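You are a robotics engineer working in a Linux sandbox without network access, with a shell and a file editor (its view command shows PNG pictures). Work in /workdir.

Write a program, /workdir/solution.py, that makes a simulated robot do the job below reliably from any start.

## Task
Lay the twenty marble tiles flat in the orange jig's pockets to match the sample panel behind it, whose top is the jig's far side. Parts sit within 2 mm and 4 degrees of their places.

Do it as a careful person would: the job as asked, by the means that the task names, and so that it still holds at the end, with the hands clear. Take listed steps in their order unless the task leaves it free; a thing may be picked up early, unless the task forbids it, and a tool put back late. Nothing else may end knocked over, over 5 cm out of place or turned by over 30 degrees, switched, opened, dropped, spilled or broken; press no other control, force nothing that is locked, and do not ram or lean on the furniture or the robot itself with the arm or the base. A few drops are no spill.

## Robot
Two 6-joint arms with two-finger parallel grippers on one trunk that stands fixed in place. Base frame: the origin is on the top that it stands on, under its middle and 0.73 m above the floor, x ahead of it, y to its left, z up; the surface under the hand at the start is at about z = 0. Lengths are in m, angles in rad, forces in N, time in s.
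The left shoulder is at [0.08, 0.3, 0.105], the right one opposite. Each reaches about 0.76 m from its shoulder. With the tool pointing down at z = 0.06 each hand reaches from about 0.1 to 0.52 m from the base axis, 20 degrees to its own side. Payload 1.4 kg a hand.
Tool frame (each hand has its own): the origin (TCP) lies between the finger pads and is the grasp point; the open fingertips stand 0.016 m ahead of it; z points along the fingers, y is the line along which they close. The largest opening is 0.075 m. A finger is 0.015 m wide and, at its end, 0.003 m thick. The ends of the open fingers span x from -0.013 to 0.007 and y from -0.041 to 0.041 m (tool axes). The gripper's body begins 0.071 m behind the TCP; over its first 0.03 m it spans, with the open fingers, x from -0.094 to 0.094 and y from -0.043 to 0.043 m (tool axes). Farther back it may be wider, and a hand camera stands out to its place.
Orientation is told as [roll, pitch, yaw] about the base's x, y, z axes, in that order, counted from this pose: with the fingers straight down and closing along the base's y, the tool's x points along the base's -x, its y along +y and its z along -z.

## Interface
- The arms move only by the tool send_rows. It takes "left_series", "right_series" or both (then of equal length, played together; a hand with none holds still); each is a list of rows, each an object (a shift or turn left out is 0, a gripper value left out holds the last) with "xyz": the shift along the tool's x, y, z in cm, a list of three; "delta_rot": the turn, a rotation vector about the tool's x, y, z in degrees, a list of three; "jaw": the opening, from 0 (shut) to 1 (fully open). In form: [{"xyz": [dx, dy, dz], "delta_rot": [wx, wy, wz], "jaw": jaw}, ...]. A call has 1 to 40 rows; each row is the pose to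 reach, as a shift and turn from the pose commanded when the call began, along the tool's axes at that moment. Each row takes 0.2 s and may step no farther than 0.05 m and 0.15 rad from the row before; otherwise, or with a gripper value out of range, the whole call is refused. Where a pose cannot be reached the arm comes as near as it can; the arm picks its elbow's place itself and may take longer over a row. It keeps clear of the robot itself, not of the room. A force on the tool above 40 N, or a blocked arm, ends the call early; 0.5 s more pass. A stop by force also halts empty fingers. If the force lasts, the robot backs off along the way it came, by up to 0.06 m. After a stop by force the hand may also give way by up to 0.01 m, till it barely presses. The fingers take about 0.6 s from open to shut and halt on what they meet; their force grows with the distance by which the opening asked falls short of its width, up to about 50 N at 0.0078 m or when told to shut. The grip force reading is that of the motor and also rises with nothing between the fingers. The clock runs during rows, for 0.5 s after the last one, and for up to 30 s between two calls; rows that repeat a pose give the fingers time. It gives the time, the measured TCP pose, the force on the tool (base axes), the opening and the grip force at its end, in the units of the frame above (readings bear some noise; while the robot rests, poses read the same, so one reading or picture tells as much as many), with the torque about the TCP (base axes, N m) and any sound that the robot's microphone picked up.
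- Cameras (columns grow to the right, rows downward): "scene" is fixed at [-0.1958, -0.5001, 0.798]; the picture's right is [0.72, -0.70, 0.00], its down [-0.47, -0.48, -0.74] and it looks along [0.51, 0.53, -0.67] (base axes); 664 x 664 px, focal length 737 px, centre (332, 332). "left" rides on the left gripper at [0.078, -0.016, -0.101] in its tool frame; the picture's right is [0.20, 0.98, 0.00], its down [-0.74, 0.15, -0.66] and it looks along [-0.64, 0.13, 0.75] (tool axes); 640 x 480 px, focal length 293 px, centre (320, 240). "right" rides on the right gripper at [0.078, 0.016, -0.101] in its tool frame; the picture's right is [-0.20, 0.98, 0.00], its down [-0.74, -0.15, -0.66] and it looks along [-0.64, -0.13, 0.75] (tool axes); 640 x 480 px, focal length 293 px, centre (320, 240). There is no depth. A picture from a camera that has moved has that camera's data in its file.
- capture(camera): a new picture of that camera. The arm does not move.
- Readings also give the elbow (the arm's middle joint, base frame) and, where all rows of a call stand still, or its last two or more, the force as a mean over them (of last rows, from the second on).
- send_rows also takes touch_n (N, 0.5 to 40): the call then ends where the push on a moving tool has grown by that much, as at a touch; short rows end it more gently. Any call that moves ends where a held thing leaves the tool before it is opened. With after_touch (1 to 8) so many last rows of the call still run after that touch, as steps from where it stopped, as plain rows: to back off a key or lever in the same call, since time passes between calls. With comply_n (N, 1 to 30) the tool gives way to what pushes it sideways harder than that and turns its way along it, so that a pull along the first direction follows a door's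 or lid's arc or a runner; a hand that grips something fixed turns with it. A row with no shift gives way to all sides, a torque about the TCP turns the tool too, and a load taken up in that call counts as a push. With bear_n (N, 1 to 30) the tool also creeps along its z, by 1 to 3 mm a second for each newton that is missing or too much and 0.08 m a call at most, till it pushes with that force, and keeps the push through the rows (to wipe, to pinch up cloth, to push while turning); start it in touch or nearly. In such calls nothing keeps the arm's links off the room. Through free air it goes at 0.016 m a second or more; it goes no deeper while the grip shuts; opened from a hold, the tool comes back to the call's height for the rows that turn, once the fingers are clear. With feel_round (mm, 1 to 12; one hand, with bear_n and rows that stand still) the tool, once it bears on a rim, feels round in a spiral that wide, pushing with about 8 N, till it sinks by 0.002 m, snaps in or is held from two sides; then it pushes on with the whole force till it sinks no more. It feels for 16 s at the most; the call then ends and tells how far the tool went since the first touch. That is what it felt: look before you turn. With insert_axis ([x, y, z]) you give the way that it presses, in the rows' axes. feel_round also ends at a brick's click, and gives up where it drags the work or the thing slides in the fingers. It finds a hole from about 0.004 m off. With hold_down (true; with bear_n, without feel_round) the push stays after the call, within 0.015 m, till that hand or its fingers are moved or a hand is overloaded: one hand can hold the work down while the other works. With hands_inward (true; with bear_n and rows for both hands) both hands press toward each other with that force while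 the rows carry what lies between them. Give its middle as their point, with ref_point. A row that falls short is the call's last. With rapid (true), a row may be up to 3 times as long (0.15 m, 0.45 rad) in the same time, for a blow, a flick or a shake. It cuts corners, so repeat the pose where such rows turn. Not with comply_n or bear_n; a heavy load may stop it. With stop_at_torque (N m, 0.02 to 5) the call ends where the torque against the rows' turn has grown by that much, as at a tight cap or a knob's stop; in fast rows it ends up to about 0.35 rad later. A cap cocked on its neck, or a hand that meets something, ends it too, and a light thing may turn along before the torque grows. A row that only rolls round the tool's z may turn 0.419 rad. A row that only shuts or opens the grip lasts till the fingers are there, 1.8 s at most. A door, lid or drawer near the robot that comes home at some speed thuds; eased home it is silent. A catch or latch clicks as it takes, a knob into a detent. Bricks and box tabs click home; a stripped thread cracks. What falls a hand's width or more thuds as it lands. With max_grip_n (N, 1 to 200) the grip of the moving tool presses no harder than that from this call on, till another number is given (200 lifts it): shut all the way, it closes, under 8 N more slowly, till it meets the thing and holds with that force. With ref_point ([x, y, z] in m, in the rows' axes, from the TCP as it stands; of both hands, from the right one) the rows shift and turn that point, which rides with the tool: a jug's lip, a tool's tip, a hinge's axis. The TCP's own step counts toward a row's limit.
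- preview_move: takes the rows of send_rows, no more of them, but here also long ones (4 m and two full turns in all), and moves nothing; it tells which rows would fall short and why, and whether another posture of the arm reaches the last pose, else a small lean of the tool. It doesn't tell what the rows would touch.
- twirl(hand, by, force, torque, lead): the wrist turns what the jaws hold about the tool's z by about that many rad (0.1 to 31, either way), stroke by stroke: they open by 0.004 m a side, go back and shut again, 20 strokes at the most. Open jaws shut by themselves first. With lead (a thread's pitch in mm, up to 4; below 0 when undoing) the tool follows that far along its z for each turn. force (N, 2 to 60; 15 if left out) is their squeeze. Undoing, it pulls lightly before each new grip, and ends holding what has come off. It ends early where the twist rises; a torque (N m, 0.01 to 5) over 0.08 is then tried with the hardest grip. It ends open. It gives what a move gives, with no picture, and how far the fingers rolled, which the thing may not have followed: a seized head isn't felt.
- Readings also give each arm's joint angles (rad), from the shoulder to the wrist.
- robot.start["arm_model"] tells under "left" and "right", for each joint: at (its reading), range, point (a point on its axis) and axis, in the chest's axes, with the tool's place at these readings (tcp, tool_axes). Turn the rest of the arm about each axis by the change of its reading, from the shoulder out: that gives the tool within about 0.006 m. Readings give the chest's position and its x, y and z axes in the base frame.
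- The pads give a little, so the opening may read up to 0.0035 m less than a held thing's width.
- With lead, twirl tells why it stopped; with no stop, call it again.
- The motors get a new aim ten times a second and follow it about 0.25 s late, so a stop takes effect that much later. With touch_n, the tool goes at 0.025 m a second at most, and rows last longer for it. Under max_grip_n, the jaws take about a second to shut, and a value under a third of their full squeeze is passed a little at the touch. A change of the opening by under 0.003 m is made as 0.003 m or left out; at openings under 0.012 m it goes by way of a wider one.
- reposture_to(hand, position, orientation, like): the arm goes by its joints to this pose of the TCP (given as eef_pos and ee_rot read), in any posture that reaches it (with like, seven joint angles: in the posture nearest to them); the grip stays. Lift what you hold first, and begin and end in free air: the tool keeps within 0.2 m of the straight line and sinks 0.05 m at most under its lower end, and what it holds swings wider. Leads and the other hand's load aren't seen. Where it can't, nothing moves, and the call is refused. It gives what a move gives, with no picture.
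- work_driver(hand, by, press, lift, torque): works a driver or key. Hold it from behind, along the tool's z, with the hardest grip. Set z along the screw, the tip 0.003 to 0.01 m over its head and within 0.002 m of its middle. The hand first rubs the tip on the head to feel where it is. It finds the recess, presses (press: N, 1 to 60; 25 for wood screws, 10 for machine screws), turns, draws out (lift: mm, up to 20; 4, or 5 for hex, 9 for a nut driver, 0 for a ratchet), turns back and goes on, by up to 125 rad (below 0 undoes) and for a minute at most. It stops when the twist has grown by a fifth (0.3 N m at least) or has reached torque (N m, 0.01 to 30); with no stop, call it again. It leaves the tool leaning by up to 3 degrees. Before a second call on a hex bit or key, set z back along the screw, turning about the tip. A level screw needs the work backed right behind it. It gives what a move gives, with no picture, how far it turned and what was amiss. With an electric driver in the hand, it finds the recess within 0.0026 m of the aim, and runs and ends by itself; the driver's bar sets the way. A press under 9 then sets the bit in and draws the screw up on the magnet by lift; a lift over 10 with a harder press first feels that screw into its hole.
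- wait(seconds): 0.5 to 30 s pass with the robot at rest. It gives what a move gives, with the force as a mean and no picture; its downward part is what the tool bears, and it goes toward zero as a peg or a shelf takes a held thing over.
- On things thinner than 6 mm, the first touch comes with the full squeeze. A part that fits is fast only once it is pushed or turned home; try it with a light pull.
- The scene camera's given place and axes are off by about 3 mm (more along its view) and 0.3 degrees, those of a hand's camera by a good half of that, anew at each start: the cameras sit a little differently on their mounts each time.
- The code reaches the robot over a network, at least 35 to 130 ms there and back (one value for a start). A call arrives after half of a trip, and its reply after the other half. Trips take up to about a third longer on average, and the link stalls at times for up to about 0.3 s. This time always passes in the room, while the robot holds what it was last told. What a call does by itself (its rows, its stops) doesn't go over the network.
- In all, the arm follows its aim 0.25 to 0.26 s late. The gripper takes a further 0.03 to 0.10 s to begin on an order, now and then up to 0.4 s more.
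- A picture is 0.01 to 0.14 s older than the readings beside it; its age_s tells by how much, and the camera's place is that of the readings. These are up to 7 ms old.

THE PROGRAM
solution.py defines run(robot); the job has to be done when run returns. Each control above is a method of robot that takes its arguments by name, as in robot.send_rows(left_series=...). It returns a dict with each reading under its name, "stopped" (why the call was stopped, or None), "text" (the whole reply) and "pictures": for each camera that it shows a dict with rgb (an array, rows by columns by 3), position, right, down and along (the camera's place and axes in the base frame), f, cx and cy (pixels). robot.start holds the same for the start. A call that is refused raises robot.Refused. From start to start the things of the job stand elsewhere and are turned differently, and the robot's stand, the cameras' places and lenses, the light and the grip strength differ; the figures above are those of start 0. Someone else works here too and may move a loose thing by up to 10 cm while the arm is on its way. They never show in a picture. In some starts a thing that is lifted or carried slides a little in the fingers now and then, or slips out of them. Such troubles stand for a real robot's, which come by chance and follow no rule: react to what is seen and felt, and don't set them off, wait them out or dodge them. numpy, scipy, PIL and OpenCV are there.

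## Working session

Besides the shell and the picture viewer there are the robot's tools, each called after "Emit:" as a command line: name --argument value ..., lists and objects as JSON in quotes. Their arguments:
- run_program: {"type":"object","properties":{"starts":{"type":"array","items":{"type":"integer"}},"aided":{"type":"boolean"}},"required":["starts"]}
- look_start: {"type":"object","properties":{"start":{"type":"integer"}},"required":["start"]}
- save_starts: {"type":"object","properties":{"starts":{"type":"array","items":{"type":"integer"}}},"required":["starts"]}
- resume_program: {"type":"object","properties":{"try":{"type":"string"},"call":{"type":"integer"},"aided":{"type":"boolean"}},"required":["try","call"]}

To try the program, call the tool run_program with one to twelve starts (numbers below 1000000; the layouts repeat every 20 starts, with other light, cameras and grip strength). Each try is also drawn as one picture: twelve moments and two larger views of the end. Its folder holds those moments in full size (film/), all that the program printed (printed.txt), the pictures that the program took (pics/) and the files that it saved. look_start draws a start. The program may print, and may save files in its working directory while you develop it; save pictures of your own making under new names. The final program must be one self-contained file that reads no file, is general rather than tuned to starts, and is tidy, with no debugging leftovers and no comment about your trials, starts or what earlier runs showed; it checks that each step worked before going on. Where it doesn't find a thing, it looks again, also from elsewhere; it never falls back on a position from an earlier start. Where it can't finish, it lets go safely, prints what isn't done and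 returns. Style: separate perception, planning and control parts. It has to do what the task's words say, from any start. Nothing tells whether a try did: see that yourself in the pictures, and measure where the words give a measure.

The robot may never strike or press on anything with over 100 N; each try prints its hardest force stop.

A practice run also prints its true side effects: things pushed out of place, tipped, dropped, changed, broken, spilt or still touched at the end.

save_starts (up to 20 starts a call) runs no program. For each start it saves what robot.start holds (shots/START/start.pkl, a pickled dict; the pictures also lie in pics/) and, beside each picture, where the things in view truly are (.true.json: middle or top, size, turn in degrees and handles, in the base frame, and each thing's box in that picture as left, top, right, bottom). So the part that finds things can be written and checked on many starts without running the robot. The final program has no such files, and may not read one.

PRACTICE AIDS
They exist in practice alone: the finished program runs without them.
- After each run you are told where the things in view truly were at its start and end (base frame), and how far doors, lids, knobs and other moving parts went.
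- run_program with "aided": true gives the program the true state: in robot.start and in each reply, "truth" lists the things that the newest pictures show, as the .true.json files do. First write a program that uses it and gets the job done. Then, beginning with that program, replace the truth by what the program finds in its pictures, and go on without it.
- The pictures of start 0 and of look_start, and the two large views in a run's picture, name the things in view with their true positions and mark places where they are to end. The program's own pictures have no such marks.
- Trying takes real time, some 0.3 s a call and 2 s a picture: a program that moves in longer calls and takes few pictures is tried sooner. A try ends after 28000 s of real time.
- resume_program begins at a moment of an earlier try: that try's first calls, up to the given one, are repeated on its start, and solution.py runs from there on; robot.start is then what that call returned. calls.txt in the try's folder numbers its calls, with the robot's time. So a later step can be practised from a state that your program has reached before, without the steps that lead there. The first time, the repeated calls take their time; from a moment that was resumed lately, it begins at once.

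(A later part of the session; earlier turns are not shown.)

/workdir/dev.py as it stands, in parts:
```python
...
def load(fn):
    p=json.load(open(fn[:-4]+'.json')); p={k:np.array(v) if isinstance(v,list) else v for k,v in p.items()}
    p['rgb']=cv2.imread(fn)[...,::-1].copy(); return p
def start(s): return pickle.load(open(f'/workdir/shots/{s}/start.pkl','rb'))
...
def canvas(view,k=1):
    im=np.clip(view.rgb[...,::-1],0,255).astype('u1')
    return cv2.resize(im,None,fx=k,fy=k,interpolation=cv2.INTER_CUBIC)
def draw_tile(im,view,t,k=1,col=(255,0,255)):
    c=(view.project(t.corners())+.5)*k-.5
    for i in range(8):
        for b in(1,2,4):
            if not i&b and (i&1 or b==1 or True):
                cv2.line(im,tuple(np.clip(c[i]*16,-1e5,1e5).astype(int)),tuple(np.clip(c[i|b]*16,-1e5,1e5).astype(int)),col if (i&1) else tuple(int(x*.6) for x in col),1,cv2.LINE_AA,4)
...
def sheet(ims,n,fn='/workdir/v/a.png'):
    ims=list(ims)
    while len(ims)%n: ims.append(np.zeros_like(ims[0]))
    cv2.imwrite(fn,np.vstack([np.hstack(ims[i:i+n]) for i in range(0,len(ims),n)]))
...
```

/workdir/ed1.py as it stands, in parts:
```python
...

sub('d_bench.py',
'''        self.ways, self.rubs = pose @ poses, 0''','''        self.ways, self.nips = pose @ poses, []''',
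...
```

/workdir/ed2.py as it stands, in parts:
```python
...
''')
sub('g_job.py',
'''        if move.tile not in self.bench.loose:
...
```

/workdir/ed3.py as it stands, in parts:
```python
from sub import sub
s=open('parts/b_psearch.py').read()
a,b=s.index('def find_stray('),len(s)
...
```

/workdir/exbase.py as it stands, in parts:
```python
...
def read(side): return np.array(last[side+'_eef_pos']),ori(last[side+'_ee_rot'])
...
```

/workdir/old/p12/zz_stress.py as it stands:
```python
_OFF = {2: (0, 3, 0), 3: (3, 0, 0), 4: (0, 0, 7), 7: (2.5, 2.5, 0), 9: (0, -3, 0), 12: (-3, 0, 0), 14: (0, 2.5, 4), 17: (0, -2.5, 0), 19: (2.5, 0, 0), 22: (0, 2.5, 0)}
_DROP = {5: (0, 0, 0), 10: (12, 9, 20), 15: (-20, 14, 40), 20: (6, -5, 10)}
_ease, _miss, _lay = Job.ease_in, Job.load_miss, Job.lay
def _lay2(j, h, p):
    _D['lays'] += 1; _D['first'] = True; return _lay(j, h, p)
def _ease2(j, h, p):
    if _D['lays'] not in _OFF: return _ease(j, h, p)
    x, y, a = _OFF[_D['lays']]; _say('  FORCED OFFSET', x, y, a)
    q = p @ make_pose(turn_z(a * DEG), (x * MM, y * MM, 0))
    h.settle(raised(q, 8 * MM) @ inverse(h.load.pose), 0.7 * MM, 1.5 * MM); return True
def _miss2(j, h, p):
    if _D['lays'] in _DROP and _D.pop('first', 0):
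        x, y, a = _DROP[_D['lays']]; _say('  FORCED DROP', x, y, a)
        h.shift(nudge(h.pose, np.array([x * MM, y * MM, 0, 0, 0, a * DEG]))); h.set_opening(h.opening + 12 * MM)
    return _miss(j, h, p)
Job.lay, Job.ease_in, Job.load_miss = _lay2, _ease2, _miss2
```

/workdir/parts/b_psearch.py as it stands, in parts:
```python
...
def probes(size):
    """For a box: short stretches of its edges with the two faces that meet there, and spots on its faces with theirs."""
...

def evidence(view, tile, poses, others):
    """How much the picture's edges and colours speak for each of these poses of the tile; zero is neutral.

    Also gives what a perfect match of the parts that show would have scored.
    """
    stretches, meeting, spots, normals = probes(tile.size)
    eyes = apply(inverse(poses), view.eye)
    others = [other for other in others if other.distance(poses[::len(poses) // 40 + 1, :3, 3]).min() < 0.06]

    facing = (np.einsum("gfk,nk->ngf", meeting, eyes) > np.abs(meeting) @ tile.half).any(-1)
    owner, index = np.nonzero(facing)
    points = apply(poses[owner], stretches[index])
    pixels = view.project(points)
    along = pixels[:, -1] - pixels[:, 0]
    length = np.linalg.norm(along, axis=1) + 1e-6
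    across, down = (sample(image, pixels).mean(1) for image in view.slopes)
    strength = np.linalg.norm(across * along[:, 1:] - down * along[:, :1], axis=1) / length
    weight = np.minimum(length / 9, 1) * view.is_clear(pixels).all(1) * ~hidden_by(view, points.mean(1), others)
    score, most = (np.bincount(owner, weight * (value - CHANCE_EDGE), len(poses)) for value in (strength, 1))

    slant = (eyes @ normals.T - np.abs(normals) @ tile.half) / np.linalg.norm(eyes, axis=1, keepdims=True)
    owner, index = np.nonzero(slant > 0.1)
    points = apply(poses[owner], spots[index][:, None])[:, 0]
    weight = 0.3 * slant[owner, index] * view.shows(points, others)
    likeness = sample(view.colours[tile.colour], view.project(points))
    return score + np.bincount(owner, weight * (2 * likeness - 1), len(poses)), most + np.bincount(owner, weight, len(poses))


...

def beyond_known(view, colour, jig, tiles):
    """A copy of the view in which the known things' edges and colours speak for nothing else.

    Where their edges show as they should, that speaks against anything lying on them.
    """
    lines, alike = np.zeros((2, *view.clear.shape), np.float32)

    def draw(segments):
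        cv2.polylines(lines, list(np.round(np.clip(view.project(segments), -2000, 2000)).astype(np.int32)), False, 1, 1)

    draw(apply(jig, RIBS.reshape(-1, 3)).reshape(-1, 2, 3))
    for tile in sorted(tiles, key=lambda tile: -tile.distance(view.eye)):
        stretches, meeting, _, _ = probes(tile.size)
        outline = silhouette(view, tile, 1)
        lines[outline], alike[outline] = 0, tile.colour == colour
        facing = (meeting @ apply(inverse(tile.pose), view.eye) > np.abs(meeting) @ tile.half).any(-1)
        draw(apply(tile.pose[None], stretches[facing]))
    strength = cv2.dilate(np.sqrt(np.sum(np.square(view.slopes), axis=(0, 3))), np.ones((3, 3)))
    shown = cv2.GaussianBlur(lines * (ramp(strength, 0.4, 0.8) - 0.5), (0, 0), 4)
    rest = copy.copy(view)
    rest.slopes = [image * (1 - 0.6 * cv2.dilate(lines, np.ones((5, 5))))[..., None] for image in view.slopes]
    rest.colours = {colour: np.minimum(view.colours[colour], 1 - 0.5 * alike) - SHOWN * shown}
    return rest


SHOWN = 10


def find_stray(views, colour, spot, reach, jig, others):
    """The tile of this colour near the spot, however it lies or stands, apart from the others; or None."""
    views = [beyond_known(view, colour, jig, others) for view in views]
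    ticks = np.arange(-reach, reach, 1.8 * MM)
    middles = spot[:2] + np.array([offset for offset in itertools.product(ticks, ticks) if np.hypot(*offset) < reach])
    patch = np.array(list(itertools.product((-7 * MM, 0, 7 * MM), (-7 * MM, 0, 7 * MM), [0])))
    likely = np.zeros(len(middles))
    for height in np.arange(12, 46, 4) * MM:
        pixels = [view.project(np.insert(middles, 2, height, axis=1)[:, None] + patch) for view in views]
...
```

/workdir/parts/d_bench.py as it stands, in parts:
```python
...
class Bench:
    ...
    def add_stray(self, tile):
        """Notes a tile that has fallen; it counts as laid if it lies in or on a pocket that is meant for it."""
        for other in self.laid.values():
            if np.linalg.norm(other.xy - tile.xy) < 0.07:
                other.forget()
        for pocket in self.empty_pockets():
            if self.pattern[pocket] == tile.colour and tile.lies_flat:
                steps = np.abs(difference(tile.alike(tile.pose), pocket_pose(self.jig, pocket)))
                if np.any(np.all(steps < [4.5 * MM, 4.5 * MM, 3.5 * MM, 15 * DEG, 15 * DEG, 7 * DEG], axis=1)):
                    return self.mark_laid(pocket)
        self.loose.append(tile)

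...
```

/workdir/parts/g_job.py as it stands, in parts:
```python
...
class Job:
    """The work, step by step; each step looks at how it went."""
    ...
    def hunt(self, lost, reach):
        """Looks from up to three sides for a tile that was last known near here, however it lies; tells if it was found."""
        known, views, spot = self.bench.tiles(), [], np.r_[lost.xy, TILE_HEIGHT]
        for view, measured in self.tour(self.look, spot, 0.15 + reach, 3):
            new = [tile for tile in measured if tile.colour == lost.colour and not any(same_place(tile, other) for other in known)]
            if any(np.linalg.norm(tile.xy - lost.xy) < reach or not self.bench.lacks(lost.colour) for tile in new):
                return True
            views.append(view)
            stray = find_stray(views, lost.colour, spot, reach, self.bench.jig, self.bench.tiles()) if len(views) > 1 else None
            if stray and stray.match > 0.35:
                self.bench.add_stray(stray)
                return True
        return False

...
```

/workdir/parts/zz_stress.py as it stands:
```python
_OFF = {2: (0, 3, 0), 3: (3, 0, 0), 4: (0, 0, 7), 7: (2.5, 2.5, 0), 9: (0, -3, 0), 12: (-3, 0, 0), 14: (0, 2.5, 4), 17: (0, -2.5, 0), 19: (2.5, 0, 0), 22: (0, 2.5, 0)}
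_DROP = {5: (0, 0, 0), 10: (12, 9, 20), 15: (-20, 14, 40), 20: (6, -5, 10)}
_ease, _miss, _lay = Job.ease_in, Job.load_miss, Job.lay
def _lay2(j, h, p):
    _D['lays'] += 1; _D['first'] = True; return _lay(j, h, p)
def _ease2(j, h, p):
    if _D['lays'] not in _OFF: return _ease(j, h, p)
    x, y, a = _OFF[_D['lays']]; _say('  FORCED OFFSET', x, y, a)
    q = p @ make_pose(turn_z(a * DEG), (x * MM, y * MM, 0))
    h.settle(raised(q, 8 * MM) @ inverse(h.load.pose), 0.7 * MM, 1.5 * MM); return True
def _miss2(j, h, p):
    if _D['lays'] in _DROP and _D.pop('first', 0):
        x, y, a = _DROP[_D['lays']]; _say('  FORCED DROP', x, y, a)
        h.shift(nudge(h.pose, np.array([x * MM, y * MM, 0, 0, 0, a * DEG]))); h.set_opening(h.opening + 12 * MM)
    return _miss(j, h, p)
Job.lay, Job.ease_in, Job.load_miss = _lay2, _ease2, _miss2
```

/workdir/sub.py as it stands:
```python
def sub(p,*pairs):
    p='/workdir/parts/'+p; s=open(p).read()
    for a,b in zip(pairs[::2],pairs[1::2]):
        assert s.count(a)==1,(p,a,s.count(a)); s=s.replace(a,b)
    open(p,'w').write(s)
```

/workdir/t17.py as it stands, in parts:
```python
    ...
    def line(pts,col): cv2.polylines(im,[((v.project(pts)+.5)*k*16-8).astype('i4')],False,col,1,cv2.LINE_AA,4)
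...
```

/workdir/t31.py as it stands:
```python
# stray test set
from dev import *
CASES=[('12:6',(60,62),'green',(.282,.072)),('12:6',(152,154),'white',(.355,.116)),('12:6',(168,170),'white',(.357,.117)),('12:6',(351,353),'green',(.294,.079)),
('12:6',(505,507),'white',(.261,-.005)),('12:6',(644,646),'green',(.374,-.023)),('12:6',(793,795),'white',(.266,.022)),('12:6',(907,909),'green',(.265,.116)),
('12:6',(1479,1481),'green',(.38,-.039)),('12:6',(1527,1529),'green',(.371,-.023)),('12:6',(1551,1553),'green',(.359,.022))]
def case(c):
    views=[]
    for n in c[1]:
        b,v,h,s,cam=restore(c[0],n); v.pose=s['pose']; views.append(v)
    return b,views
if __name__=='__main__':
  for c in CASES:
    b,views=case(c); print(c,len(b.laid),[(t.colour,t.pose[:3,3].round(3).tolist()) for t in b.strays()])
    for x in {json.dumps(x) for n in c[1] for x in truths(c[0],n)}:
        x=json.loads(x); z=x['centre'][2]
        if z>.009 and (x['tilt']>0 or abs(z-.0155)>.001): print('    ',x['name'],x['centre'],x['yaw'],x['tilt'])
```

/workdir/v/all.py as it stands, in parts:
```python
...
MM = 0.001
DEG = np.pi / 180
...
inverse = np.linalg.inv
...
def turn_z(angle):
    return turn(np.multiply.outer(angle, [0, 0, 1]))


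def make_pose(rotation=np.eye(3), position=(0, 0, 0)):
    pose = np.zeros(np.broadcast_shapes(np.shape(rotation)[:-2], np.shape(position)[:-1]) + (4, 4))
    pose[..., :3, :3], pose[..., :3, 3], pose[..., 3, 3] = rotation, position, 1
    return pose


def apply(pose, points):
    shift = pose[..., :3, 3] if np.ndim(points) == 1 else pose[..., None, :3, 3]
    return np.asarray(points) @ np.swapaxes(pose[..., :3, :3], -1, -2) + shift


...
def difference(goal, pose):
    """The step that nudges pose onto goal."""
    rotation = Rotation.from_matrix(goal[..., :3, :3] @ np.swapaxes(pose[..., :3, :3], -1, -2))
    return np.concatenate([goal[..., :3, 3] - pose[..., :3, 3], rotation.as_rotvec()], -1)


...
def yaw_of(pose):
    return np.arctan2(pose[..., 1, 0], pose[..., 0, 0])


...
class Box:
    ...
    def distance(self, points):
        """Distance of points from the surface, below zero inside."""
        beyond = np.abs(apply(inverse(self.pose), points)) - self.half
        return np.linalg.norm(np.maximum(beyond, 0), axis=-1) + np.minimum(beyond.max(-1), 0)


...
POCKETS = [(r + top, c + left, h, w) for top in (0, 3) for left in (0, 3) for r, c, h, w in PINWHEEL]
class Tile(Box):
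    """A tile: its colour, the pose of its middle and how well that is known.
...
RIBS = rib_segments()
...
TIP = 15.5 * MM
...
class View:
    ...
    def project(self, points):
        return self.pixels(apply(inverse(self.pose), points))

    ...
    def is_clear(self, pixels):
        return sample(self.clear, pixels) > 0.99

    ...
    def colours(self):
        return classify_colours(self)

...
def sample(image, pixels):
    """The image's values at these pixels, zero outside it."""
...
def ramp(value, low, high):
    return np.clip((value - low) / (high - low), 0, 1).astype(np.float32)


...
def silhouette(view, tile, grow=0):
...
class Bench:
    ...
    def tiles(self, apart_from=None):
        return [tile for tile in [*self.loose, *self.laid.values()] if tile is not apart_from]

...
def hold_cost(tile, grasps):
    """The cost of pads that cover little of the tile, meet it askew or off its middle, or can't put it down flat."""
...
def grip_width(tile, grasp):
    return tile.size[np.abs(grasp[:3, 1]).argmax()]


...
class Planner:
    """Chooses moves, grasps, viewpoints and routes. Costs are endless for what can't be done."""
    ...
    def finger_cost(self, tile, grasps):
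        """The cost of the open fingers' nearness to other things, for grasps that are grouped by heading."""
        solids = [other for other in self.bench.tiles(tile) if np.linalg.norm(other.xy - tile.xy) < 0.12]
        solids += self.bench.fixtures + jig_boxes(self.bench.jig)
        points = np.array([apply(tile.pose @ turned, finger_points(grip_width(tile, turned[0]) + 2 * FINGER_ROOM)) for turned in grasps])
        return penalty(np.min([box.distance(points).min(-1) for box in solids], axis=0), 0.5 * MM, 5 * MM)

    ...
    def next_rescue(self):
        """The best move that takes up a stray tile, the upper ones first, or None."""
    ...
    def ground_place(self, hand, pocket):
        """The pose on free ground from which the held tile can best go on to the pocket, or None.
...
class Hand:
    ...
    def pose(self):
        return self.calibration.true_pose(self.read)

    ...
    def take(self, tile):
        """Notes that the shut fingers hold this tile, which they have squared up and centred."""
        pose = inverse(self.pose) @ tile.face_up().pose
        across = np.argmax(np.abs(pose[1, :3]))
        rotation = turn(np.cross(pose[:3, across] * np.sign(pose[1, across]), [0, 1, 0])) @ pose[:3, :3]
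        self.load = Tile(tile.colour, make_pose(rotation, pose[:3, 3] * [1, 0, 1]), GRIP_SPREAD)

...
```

View /workdir/v/a.png

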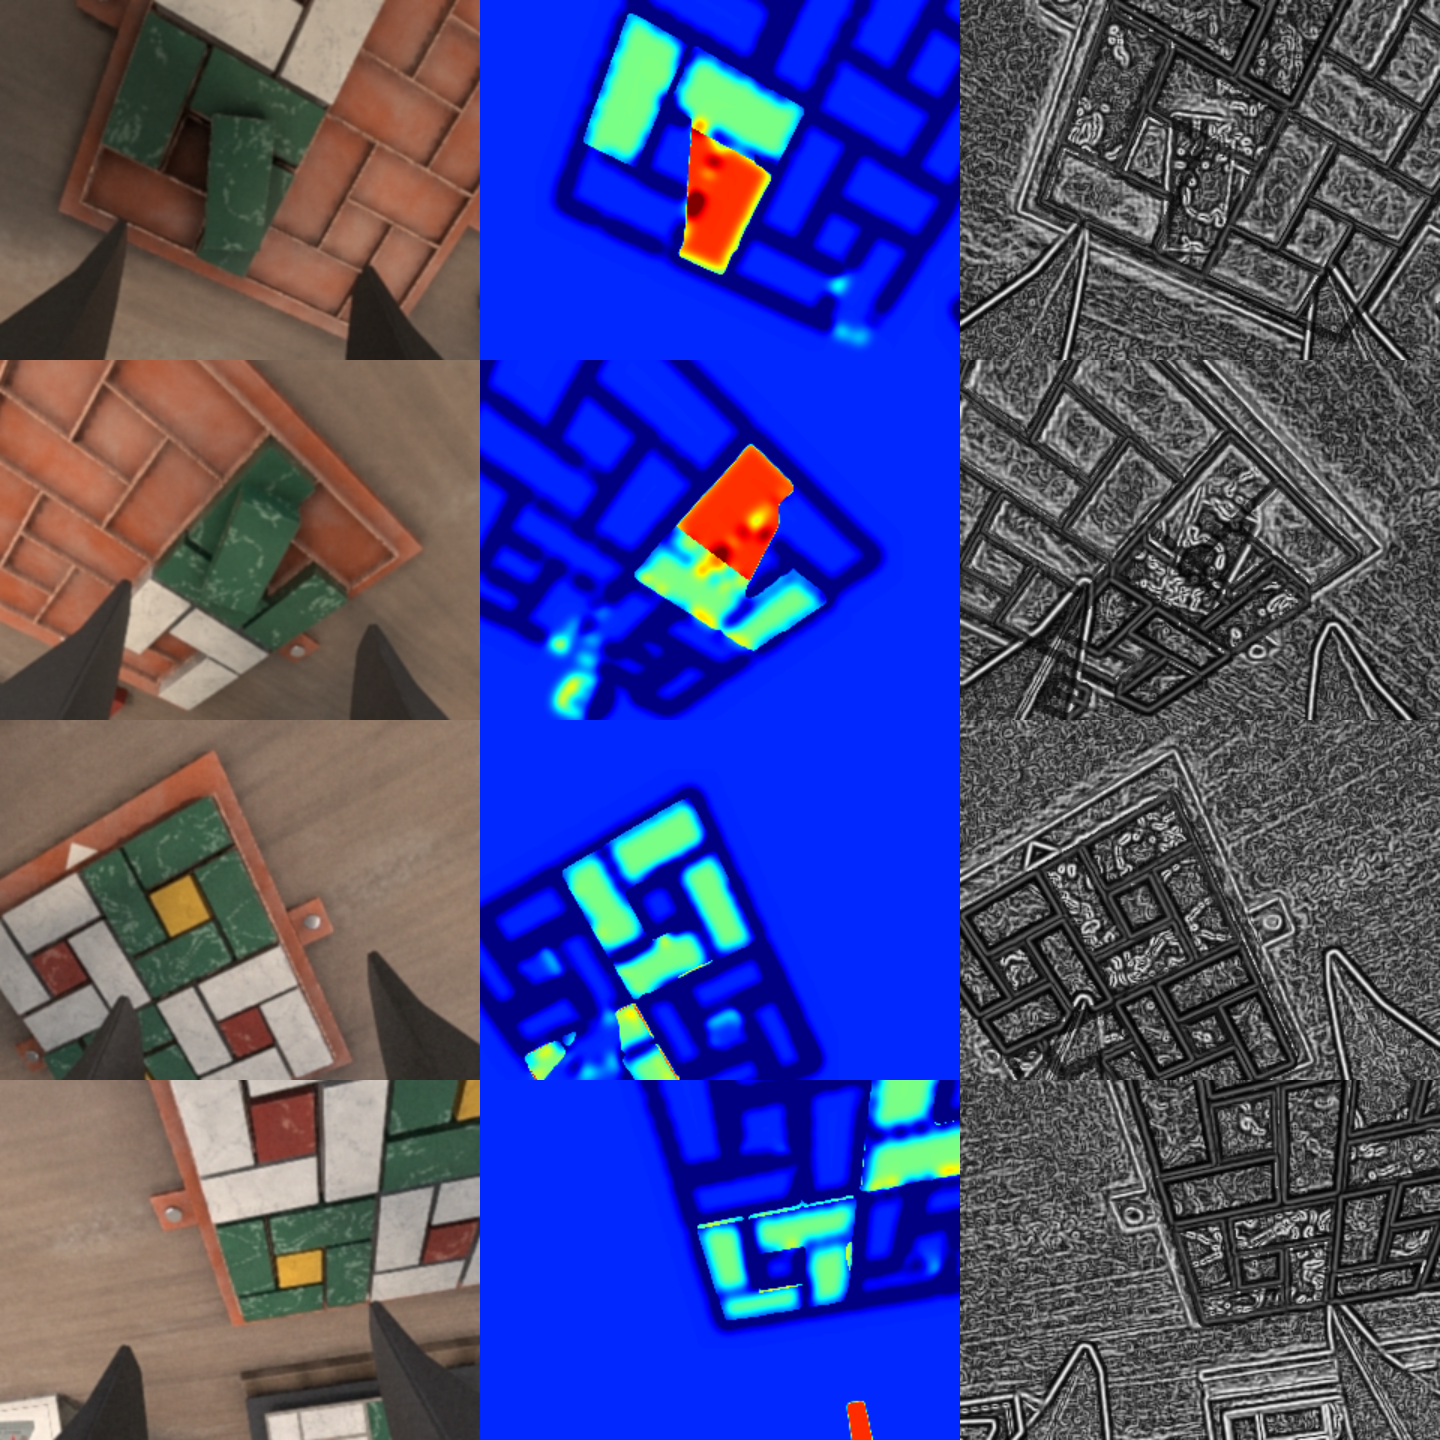

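```bash
cd /workdir; cat > ed4.py <<'EOF'
from sub import sub
s=open('parts/b_psearch.py').read()
a,b=s.index('def beyond_known('),s.index('def find_stray(')
s=s[:a]+'''def beyond_known(view, colour, jig, tiles):
    """A copy of the view in which the known things' edges and colours speak for nothing else.

    Where their edges show as they should, that speaks against anything lying on them.
    """
    lines, borne_out, alike = np.zeros((3, *view.clear.shape), np.float32)

    def draw(stretches):
        pixels = view.project(stretches)
        pixels = pixels[view.is_clear(pixels).all(1)]
        strengths = [edge_strength(view, pixels + shift)[0] for shift in itertools.product((-1.2, 0, 1.2), repeat=2)]
        for ends, strength in zip(np.round(pixels[:, ::3]).astype(int).tolist(), ramp(np.max(strengths, axis=0), 0.35, 0.75)):
            cv2.line(lines, *ends, 1)
            cv2.line(borne_out, *ends, strength - 0.5)

    ribs = np.linspace(RIBS[:, 0], RIBS[:, 1], 14, axis=1)[:, 1:-1]
    draw(apply(jig, ribs.reshape(-1, 4, 3)))
    for tile in sorted(tiles, key=lambda tile: -tile.distance(view.eye)):
        stretches, meeting, _, _ = probes(tile.size)
        outline = silhouette(view, tile)
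        lines[outline], borne_out[outline], alike[outline] = 0, 0, tile.colour == colour
        draw(apply(tile.pose, stretches[(meeting @ apply(inverse(tile.pose), view.eye) > np.abs(meeting) @ tile.half).any(-1)]))
    rest = copy.copy(view)
    rest.slopes = [image * (1 - 0.6 * cv2.dilate(lines, np.ones((5, 5))))[..., None] for image in view.slopes]
    rest.colours = {colour: np.minimum(view.colours[colour], 1 - 0.5 * cv2.dilate(alike, np.ones((3, 3))))
                    - SHOWN * cv2.GaussianBlur(borne_out, (0, 0), 4)}
    return rest


SHOWN = 10


'''+s[b:]
s=s.rstrip('\n')+'\n'
s=s.replace('''def evidence(view''','''def edge_strength(view, pixels):
    """How plainly an edge runs along each of these rows of pixels, up to about one; also their lengths."""
    along = pixels[:, -1] - pixels[:, 0]
    length = np.linalg.norm(along, axis=1) + 1e-6
    across, down = (sample(image, pixels).mean(1) for image in view.slopes)
    return np.linalg.norm(across * along[:, 1:] - down * along[:, :1], axis=1) / length, length


def evidence(view''').replace('''    along = pixels[:, -1] - pixels[:, 0]
    length = np.linalg.norm(along, axis=1) + 1e-6
    across, down = (sample(image, pixels).mean(1) for image in view.slopes)
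    strength = np.linalg.norm(across * along[:, 1:] - down * along[:, :1], axis=1) / length
''','''    strength, length = edge_strength(view, pixels)
''')
open('parts/b_psearch.py','w').write(s)
EOF
python ed4.py
sed -i "s/('12:6',(1551,1553),'green',(.359,.022))\]/('12:6',(1551,1553),'green',(.359,.022)),('12:19',(171,173),'white',(.365,.209)),('12:19',(498,500),'white',(.301,.146))]/" t31.py
cat > t33.py <<'EOF'
from t31 import *
import dev
def tl(t): return t and '%s %s yaw %d tilt %d match %.2f'%(np.round(np.array(t.size)/MM).astype(int).tolist(),t.pose[:3,3].round(3).tolist(),round(yaw_of(t.pose)/DEG),round(np.arccos(min(t.pose[2,2],1))/DEG),t.match)
ims=[]
for i in (map(int,sys.argv[1:]) if sys.argv[1:] else range(len(CASES))):
    c=CASES[i]; b,views=case(c); others=b.tiles(); print(i,c)
    found=[]
    for k in range(3):
        t0=time.time(); t=find_stray(views,c[2],np.r_[c[3],0],.075,b.jig,others); print('    ',tl(t),'%.0fs'%(time.time()-t0),flush=True)
        if t is None or t.match<.2: break
        others=others+[t]; found.append(t)
    for v in views:
        im=canvas(v,2); [draw_tile(im,v,t,2,col) for t,col in zip(found,[(255,0,255),(255,255,0),(0,255,255)])]
        p=v.project(np.r_[c[3],.02]).astype(int)*2; x0=int(np.clip(p[0]-200,0,880)); y0=int(np.clip(p[1]-160,0,500))
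        im=im[y0:y0+320,x0:x0+400].copy(); cv2.putText(im,str(i),(5,20),0,.7,(255,0,255),2); ims.append(im)
sheet(ims,4,'v/s%s.png'%''.join(sys.argv[1:2]))
EOF
(python t33.py 0 1 2 3 4 5 > v/o1.txt 2>&1 & python t33.py 6 7 8 9 10 11 12 > v/o2.txt 2>&1; wait); cat v/o1.txt v/o2.txt
```

```text
0 ('12:6', (60, 62), 'green', (0.282, 0.072))
Traceback (most recent call last):
  File "/workdir/t33.py", line 9, in <module>
    t0=time.time(); t=find_stray(views,c[2],np.r_[c[3],0],.075,b.jig,others); print('    ',tl(t),'%.0fs'%(time.time()-t0),flush=True)
                      ~~~~~~~~~~^^^^^^^^^^^^^^^^^^^^^^^^^^^^^^^^^^^^^^^^^^^^
  File "/workdir/v/all.py", line 978, in find_stray
    views = [beyond_known(view, colour, jig, others) for view in views]
             ~~~~~~~~~~~~^^^^^^^^^^^^^^^^^^^^^^^^^^^
  File "/workdir/v/all.py", line 960, in beyond_known
    draw(apply(jig, ribs.reshape(-1, 4, 3)))
    ~~~~^^^^^^^^^^^^^^^^^^^^^^^^^^^^^^^^^^^^
  File "/workdir/v/all.py", line 957, in draw
    cv2.line(borne_out, *ends, strength - 0.5)
    ~~~~~~~~^^^^^^^^^^^^^^^^^^^^^^^^^^^^^^^^^^
cv2.error: OpenCV(4.12.0) :-1: error: (-5:Bad argument) in function 'line'
> Overload resolution failed:
>  - Scalar value for argument 'color' is not numeric
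>  - Scalar value for argument 'color' is not numeric

6 ('12:6', (793, 795), 'white', (0.266, 0.022))
Traceback (most recent call last):
  File "/workdir/t33.py", line 9, in <module>
    t0=time.time(); t=find_stray(views,c[2],np.r_[c[3],0],.075,b.jig,others); print('    ',tl(t),'%.0fs'%(time.time()-t0),flush=True)
                      ~~~~~~~~~~^^^^^^^^^^^^^^^^^^^^^^^^^^^^^^^^^^^^^^^^^^^^
  File "/workdir/v/all.py", line 978, in find_stray
    views = [beyond_known(view, colour, jig, others) for view in views]
             ~~~~~~~~~~~~^^^^^^^^^^^^^^^^^^^^^^^^^^^
  File "/workdir/v/all.py", line 960, in beyond_known
    draw(apply(jig, ribs.reshape(-1, 4, 3)))
    ~~~~^^^^^^^^^^^^^^^^^^^^^^^^^^^^^^^^^^^^
  File "/workdir/v/all.py", line 957, in draw
    cv2.line(borne_out, *ends, strength - 0.5)
    ~~~~~~~~^^^^^^^^^^^^^^^^^^^^^^^^^^^^^^^^^^
cv2.error: OpenCV(4.12.0) :-1: error: (-5:Bad argument) in function 'line'
> Overload resolution failed:
>  - Scalar value for argument 'color' is not numeric
>  - Scalar value for argument 'color' is not numeric
```

```bash
cd /workdir; sed -i 's/cv2.line(borne_out, \*ends, strength - 0.5)/cv2.line(borne_out, *ends, float(strength) - 0.5)/' parts/b_psearch.py
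(python t33.py 0 1 2 3 4 5 > v/o1.txt 2>&1 & python t33.py 6 7 8 9 10 11 12 > v/o2.txt 2>&1; wait); cat v/o1.txt v/o2.txt
```

```text
0 ('12:6', (60, 62), 'green', (0.282, 0.072))
     [57, 27, 15] [0.284, 0.088, 0.02] yaw 8 tilt 2 match 0.59 5s
     [27, 15, 57] [0.283, 0.084, 0.056] yaw 131 tilt 6 match -0.24 2s
1 ('12:6', (152, 154), 'white', (0.355, 0.116))
     [57, 27, 15] [0.357, 0.115, 0.021] yaw 121 tilt 6 match 0.56 6s
     [27, 15, 57] [0.421, 0.132, 0.049] yaw 152 tilt 8 match -0.25 4s
2 ('12:6', (168, 170), 'white', (0.357, 0.117))
     [57, 27, 15] [0.356, 0.116, 0.018] yaw 89 tilt 13 match 0.41 6s
     [57, 27, 15] [0.4, 0.131, 0.025] yaw 0 tilt 2 match -0.15 4s
3 ('12:6', (351, 353), 'green', (0.294, 0.079))
     [57, 27, 15] [0.293, 0.082, 0.027] yaw 20 tilt 7 match 0.33 8s
     [27, 15, 57] [0.267, 0.069, 0.039] yaw 110 tilt 16 match -0.03 9s
4 ('12:6', (505, 507), 'white', (0.261, -0.005))
     [57, 27, 15] [0.226, 0.01, 0.011] yaw 90 tilt 14 match 0.65 7s
     [27, 15, 57] [0.222, 0.022, 0.048] yaw 136 tilt 3 match -0.23 2s
5 ('12:6', (644, 646), 'green', (0.374, -0.023))
     [57, 27, 15] [0.371, -0.023, 0.019] yaw 10 tilt 8 match 0.43 9s
     [27, 15, 57] [0.412, 0.039, 0.048] yaw 63 tilt 7 match -0.32 7s
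6 ('12:6', (793, 795), 'white', (0.266, 0.022))
     [57, 27, 15] [0.276, 0.012, 0.03] yaw 78 tilt 4 match 0.58 9s
     [57, 15, 27] [0.302, -0.026, 0.041] yaw 149 tilt 34 match -0.22 7s
7 ('12:6', (907, 909), 'green', (0.265, 0.116))
     [57, 27, 15] [0.274, 0.119, 0.023] yaw 122 tilt 36 match 0.45 12s
     [57, 27, 15] [0.302, 0.068, 0.03] yaw 166 tilt 1 match 0.36 15s
     [57, 27, 15] [0.316, 0.142, 0.029] yaw 174 tilt 4 match -0.04 14s
8 ('12:6', (1479, 1481), 'green', (0.38, -0.039))
     [57, 27, 15] [0.366, -0.047, 0.015] yaw 167 tilt 23 match 0.51 11s
     [27, 15, 57] [0.353, 0.033, 0.05] yaw 62 tilt 7 match -0.26 9s
9 ('12:6', (1527, 1529), 'green', (0.371, -0.023))
     [57, 27, 15] [0.401, 0.04, 0.028] yaw -1 tilt 11 match -0.13 8s
10 ('12:6', (1551, 1553), 'green', (0.359, 0.022))
     [57, 27, 15] [0.303, 0.068, 0.028] yaw 1 tilt 4 match -0.16 13s
11 ('12:19', (171, 173), 'white', (0.365, 0.209))
     [57, 27, 15] [0.364, 0.21, 0.018] yaw 92 tilt 5 match 0.43 8s
     [57, 27, 15] [0.411, 0.225, 0.027] yaw 179 tilt 2 match -0.12 6s
12 ('12:19', (498, 500), 'white', (0.301, 0.146))
     [57, 27, 15] [0.307, 0.133, 0.021] yaw 6 tilt 2 match 0.54 12s
     [27, 15, 57] [0.335, 0.1, 0.049] yaw 22 tilt 11 match -0.25 7s
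```

```bash
cd /workdir; cat > t34.py <<'EOF'
from t31 import *
def tl(t): return t and '%s %s yaw %d tilt %d match %.2f'%(np.round(np.array(t.size)/MM).astype(int).tolist(),t.pose[:3,3].round(3).tolist(),round(yaw_of(t.pose)/DEG),round(np.arccos(min(t.pose[2,2],1))/DEG),t.match)
i=int(sys.argv[1]); c=CASES[i]; b,views=case(c)
for p in list(b.laid):
    tile=b.laid[p]
    if np.linalg.norm(tile.xy-c[3])>.075: continue
    t=find_stray(views,tile.colour,np.r_[c[3],0],.085,b.jig,b.tiles(tile))
    print(POCKETS.index(p),tile.colour,tl(t),t and (np.abs(difference(t.alike(t.pose),tile.pose))/np.r_[[MM]*3,[DEG]*3]).min(0).round(1),flush=True)
EOF
(python t34.py 9 > v/o1.txt 2>&1 & python t34.py 10 > v/o2.txt 2>&1; wait); cat v/o1.txt v/o2.txt
```

```text
9 yellow [27, 27, 15] [0.385, 0.012, 0.016] yaw -2 tilt 11 match 0.34 [0.1 1.6 0.4 2.8 2.8 1.7]
5 green [57, 27, 15] [0.4, 0.043, 0.017] yaw -1 tilt 16 match 0.42 [0.3 2.3 2.  0.9 0.6 0.9]
8 green [57, 27, 15] [0.355, 0.026, 0.015] yaw 89 tilt 2 match 0.33 [0.2 0.  0.5 0.2 0.3 0.6]
6 green [57, 27, 15] [0.416, -0.003, 0.014] yaw 91 tilt 2 match 0.37 [0.7 1.3 1.5 0.8 1.2 0.6]
16 white [57, 27, 15] [0.325, -0.004, 0.015] yaw 90 tilt 2 match 0.50 [0.3 0.1 0.5 0.1 0.2 0. ]
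7 green [57, 27, 15] [0.37, -0.02, 0.015] yaw 1 tilt 2 match 0.19 [0.3 0.4 0.8 1.3 0.8 0.6]
11 green [57, 27, 15] [0.327, 0.086, 0.016] yaw 89 tilt 6 match 0.28 [1.4 0.2 0.6 1.3 2.  0.5]
2 white [57, 27, 15] [0.37, 0.071, 0.015] yaw 1 tilt 1 match 0.30 [0.1 0.1 0.4 0.3 0.4 1.3]
9 yellow [27, 27, 15] [0.384, 0.011, 0.016] yaw -1 tilt 4 match 0.31 [0.7 0.1 0.1 1.4 1.4 0.9]
19 red [27, 27, 15] [0.296, 0.011, 0.013] yaw 0 tilt 2 match 0.24 [1.1 0.  2.5 0.5 0.8 0.2]
5 green [57, 27, 15] [0.4, 0.041, 0.015] yaw -1 tilt 2 match 0.25 [0.  0.2 0.4 0.7 1.  1.4]
15 white [57, 27, 15] [0.31, 0.042, 0.016] yaw 0 tilt 5 match 0.38 [0.3 1.2 0.2 0.2 0.1 0.4]
8 green [57, 27, 15] [0.355, 0.025, 0.015] yaw 90 tilt 2 match 0.30 [0.2 0.6 0.6 0.3 0.5 0.4]
6 green [57, 27, 15] [0.416, -0.005, 0.013] yaw 90 tilt 7 match 0.47 [1.3 0.8 2.3 2.1 3.3 0.1]
16 white [57, 27, 15] [0.325, -0.005, 0.016] yaw 90 tilt 1 match 0.48 [0.6 0.4 0.1 0.1 0.1 0.5]
7 green [57, 27, 15] [0.37, -0.021, 0.016] yaw -1 tilt 13 match 0.25 [0.6 1.6 0.9 6.3 4.  0.8]
```

```bash
cd /workdir; python - <<'EOF'
from sub import sub
sub('b_psearch.py','SHOWN * cv2','10 * cv2','''SHOWN = 10


''','')
sub('g_job.py','stray.match > 0.35','stray.match > 0.14')
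sub('d_bench.py','3.5 * MM, 15 * DEG, 15 * DEG, 7 * DEG','4 * MM, 20 * DEG, 20 * DEG, 7 * DEG')
EOF
cat > t35.py <<'EOF'
from t31 import *
class R: pass
r=R(); r.start=start(6); job=Job(r)
for i in (0,1,4,5,6,7,8):
    c=CASES[i]; b,views=case(c); b.loose=[t for t in b.loose if not t.is_stray]; job.bench=b; pl=Planner(b,job.hands); b.bare=b.open.copy()
    t=find_stray(views,c[2],np.r_[c[3],0],.075,b.jig,b.tiles()); b.loose.append(t)
    t0=time.time(); m=pl.next_rescue(); t1=time.time()-t0
    g=t.pose@m.grasp; h=job.hands[m.side]
    print(i,t.pose[:3,3].round(3),round(np.arccos(t.pose[2,2])/DEG),m.side,'w',grip_width(t,m.grasp),'tip',(apply(g,[0,0,TIP])*1000).round(),'tilt',round(np.arccos(min(1,-g[2,2]))/DEG),'hold %.1f'%hold_cost(t,m.grasp[None,None])[0,0],'fing %.1f'%pl.finger_cost(t,m.grasp[None,None])[0,0],'%.1fs'%t1)
    h.read=g; h.calibration.read=g; h.opening=grip_width(t,m.grasp); h.take(t); b.loose.remove(t)
    t0=time.time(); p=pl.ground_place(h,m.pocket); print('    place',p[:3,3].round(3),round(np.arccos(min(1,p[2,2]))/DEG),'tool tilt',round(np.arccos(min(1,-(p@inverse(h.load.pose))[2,2]))/DEG),'%.1fs'%(time.time()-t0))
for size in [(.057,.015,.027),(.027,.015,.057)]:
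    t=Tile('green',make_pose(turn_z(.5),(.3,.3,size[2]/2)),None,size); b.loose=[t]
    m=pl.next_rescue(); g=t.pose@m.grasp; h=job.hands[m.side]
    print(size,m.side,'w',grip_width(t,m.grasp),'tip',(apply(g,[0,0,TIP])*1000).round(),'tilt',round(np.arccos(min(1,-g[2,2]))/DEG),'hold %.1f'%hold_cost(t,m.grasp[None,None])[0,0])
    h.read=g; h.calibration.read=g; h.opening=grip_width(t,m.grasp); h.take(t); b.loose.remove(t)
    t0=time.time(); p=pl.ground_place(h,m.pocket); print('    place',p[:3,3].round(3),round(np.arccos(min(1,p[2,2]))/DEG),'tool tilt',round(np.arccos(min(1,-(p@inverse(h.load.pose))[2,2]))/DEG),'%.1fs'%(time.time()-t0))
EOF
python t35.py
```

```text
0 [0.28 0.09 0.02] 2 left w 0.057 tip [284.  88.  19.] tilt 0 hold 0.0 fing 0.0 0.3s
    place [0.42 0.22 0.01] 0 tool tilt 2 2.3s
1 [0.36 0.12 0.02] 6 left w 0.057 tip [357. 115.  20.] tilt 0 hold 0.1 fing 0.0 0.3s
    place [0.42 0.22 0.01] 0 tool tilt 5 2.2s
4 [0.23 0.01 0.01] 14 left w 0.057 tip [226.  10.  10.] tilt 0 hold 0.2 fing 0.0 0.3s
    place [0.42 0.22 0.01] 0 tool tilt 14 2.4s
5 [ 0.37 -0.02  0.02] 8 right w 0.057 tip [371. -23.  18.] tilt 0 hold 0.1 fing 0.0 0.3s
    place [ 0.28 -0.1   0.01] 0 tool tilt 8 1.9s
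6 [0.28 0.01 0.03] 4 right w 0.057 tip [276.  12.  30.] tilt 0 hold 0.0 fing 0.0 0.4s
    place [ 0.36 -0.1   0.01] 0 tool tilt 4 2.0s
7 [0.27 0.12 0.02] 36 left w 0.057 tip [278. 121.  26.] tilt 10 hold 1.2 fing 0.7 0.4s
    place [ 0.42 -0.1   0.01] 0 tool tilt 26 4.8s
8 [ 0.37 -0.05  0.01] 23 right w 0.057 tip [365. -52.  11.] tilt 20 hold 0.6 fing 0.7 0.3s
    place [ 0.36 -0.1   0.01] 0 tool tilt 3 2.2s
(0.057, 0.015, 0.027) left w 0.057 tip [300. 300.  19.] tilt 20 hold 5.4
    place [ 0.38 -0.1   0.01] 44 tool tilt 26 2.9s
(0.027, 0.015, 0.057) left w 0.027 tip [300. 300.  49.] tilt 20 hold 5.4
    place [ 0.36 -0.1   0.03] 44 tool tilt 26 2.6s
```

```bash
cd /workdir; cat parts/[a-z]_*.py parts/zz_stress.py > solution.py; python -c "import solution"
```

```text
(no output)
```

Emit:
run_program --starts '[6]' --aided true

```text
start 6: the program ran to its end; ended at 1438 s after 872 calls; force stops 0; side effects: none; picture: runs/013_start6/film.png
truly, at the start (base frame, m): white marble tile middle [0.216, -0.086, 0.008], turned -62.0 degrees; white marble tile middle [0.364, -0.219, 0.008], turned -90.0 degrees; green marble tile middle [0.311, 0.315, 0.008], turned -98.0 degrees; green marble tile middle [0.308, -0.224, 0.008], turned -91.0 degrees; red marble square middle [0.679, 0.236, 0.008], turned -167.0 degrees; white marble tile middle [0.218, 0.18, 0.008], turned -115.0 degrees; yellow marble square middle [0.6, -0.125, 0.008], turned 164.0 degrees; green marble tile middle [0.369, 0.337, 0.008], turned -83.0 degrees; white marble tile middle [0.108, -0.167, 0.008], turned 132.0 degrees; green marble tile middle [0.192, 0.3, 0.008], turned -76.0 degrees; green marble tile middle [0.366, 0.262, 0.008], turned -85.0 degrees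; green marble tile middle [0.363, -0.125, 0.008], turned -92.0 degrees; white marble tile middle [0.3, -0.122, 0.008], turned -112.0 degrees; white marble tile middle [0.514, -0.193, 0.008], turned -77.0 degrees; yellow marble square middle [0.495, 0.334, 0.008], turned 0.0 degrees; green marble tile middle [0.29, 0.221, 0.008], turned -93.0 degrees
truly, at the end (base frame, m): white marble tile middle [0.378, 0.064, 0.016], turned 0.0 degrees; white marble tile middle [0.318, 0.035, 0.016], turned 0.0 degrees; green marble tile middle [0.334, 0.081, 0.016], turned 90.0 degrees; green marble tile middle [0.378, -0.026, 0.016], turned 0.0 degrees; red marble square middle [0.393, 0.095, 0.016], turned -180.0 degrees; white marble tile middle [0.363, 0.111, 0.016], turned 90.0 degrees; yellow marble square middle [0.393, 0.005, 0.016], turned -180.0 degrees; green marble tile middle [0.318, 0.125, 0.016], turned -180.0 degrees; white marble tile middle [0.273, 0.02, 0.016], turned 89.0 degrees; green marble tile middle [0.272, 0.111, 0.016], turned -90.0 degrees; green marble tile middle [0.408, 0.036, 0.016], turned -180.0 degrees; green marble tile middle [0.364, 0.02, 0.016], turned -90.0 degrees; white marble tile middle [0.424, 0.08, 0.016], turned -90.0 degrees; white marble tile middle [0.333, -0.01, 0.016], turned -90.0 degrees; yellow marble square middle [0.302, 0.095, 0.016], turned -90.0 degrees; green marble tile middle [0.287, 0.064, 0.016], turned -180.0 degrees
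e fingers
Setback: a yellow tile slipped out of the fingers
[830 1356s] HUNT yellow [27, 27, 15] [0.513, -0.127, 0.048] yaw 116 tilt 17 0.075
[832 1360s]    look inn [0.0, 1.0, -1.3, -0.0, -0.1, -0.0] jig 52/0.98 meas 1 loose 1 
[832 1360s]      doubt 13:+2.1 4:+0.1
[832 1360s]   hunted True
[832 1360s] PICK right yellow [27, 27, 15] [0.506, -0.105, 0.007] yaw 2 tilt 0 w 27 tilt 10 rim True pocket 9
[834 1366s]    look inn [0.2, 0.0, -0.0, -0.0, 0.1, -0.0] jig 0/0.00 meas 1 loose 1 
[834 1366s]      doubt 13:+2.1 4:+0.1
[838 1371s]    look inn [-0.6, 0.0, -0.6, -0.0, -0.3, -0.0] jig 0/0.00 meas 1 loose 1 
[838 1371s]      doubt 13:+2.1 4:+0.1
[844 1376s]    look inn [-0.9, 0.0, -0.1, 0.0, -0.4, -0.0] jig 0/0.00 meas 1 loose 1 
[844 1376s]      doubt 13:+2.1 4:+0.1
[849 1382s]    look inn [-0.8, 0.0, -0.1, 0.0, -0.4, -0.0] jig 0/0.00 meas 1 loose 1 
[849 1382s]      doubt 13:+2.1 4:+0.1
[851 1387s] LAY 9
[853 1389s]    look inn [0.1, -0.3, -0.3, 0.2, 0.3, 0.0] jig 813/0.96 meas 0 loose 0 held 0.98/0.78 [-0.2, 0.1, 2.0, -0.1, 1.1, 0.0]
[853 1389s]      doubt 13:+2.1 4:+1.8
[856 1391s]    look inn [0.4, -0.4, -0.3, 0.0, -0.1, -0.0] jig 938/0.95 meas 0 loose 0 held 0.93/0.65 [0.5, -0.2, 1.5, 0.0, 0.8, -0.0]
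[856 1391s]      doubt 13:+2.1
[858 1393s]    look inn [0.1, -0.1, -0.0, 0.0, -0.0, 0.0] jig 930/0.95 meas 0 loose 0 held 0.97/0.71 [0.4, -0.1, 1.6, 0.1, 0.8, -0.0]
[858 1393s]      doubt 13:+2.1
[858 1393s]   ease from [0.3, -0.3, 10.4, 0.1, -0.4, -0.0]
[859 1398s]   eased True [-0.4, -0.0, 0.6, 0.2, -0.0, 0.2]
[863 1402s]    look inn [-0.1, 0.2, 1.0, -0.1, 0.1, 0.0] jig 904/0.97 meas 0 loose 0 
[863 1402s]      doubt 13:+2.1 9:+0.2
[863 1402s]   laid 20 seating 0.2 [-0.8, 0.0, 0.0, 0.0, 0.0, 0.0]
[863 1402s] INSPECT
[865 1406s]    look inn [0.1, 0.2, -0.2, -0.1, 0.0, 0.0] jig 971/0.98 meas 0 loose 0 
[865 1406s]      doubt 12:-0.2 3:-0.5 10:-3.3 2:-0.9 11:+1.4 14:+0.3 5:-0.5 19:+0.8 1:+1.8 6:+1.2 15:-0.4 17:+0.5 7:+0.1 8:+0.0 16:+0.6 18:+1.0 13:+0.9 4:+1.0 9:+0.2
[867 1413s]    look inn [-0.1, 0.2, -1.0, -0.1, -0.1, -0.0] jig 973/0.98 meas 0 loose 0 
[867 1413s]      doubt 10:-1.1 14:+0.9 5:+0.9 19:+1.1 17:+1.1 4:+1.3
[869 1420s]    look inn [-0.1, -0.4, 0.4, 0.2, -0.0, 0.1] jig 949/0.98 meas 0 loose 0 
[869 1420s]      doubt 19:+2.2 4:+2.0
[871 1428s]    look inn [-0.2, 0.1, -1.5, 0.2, -0.4, -0.1] jig 959/0.99 meas 0 loose 0 
[871 1428s]   inspected 9 8 7 7 6 5 5 7 5 7 6 7 10 5 3 8 11 7 13 3
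All twenty tiles lie in their pockets.
[872 1438s] END cpu 233
```

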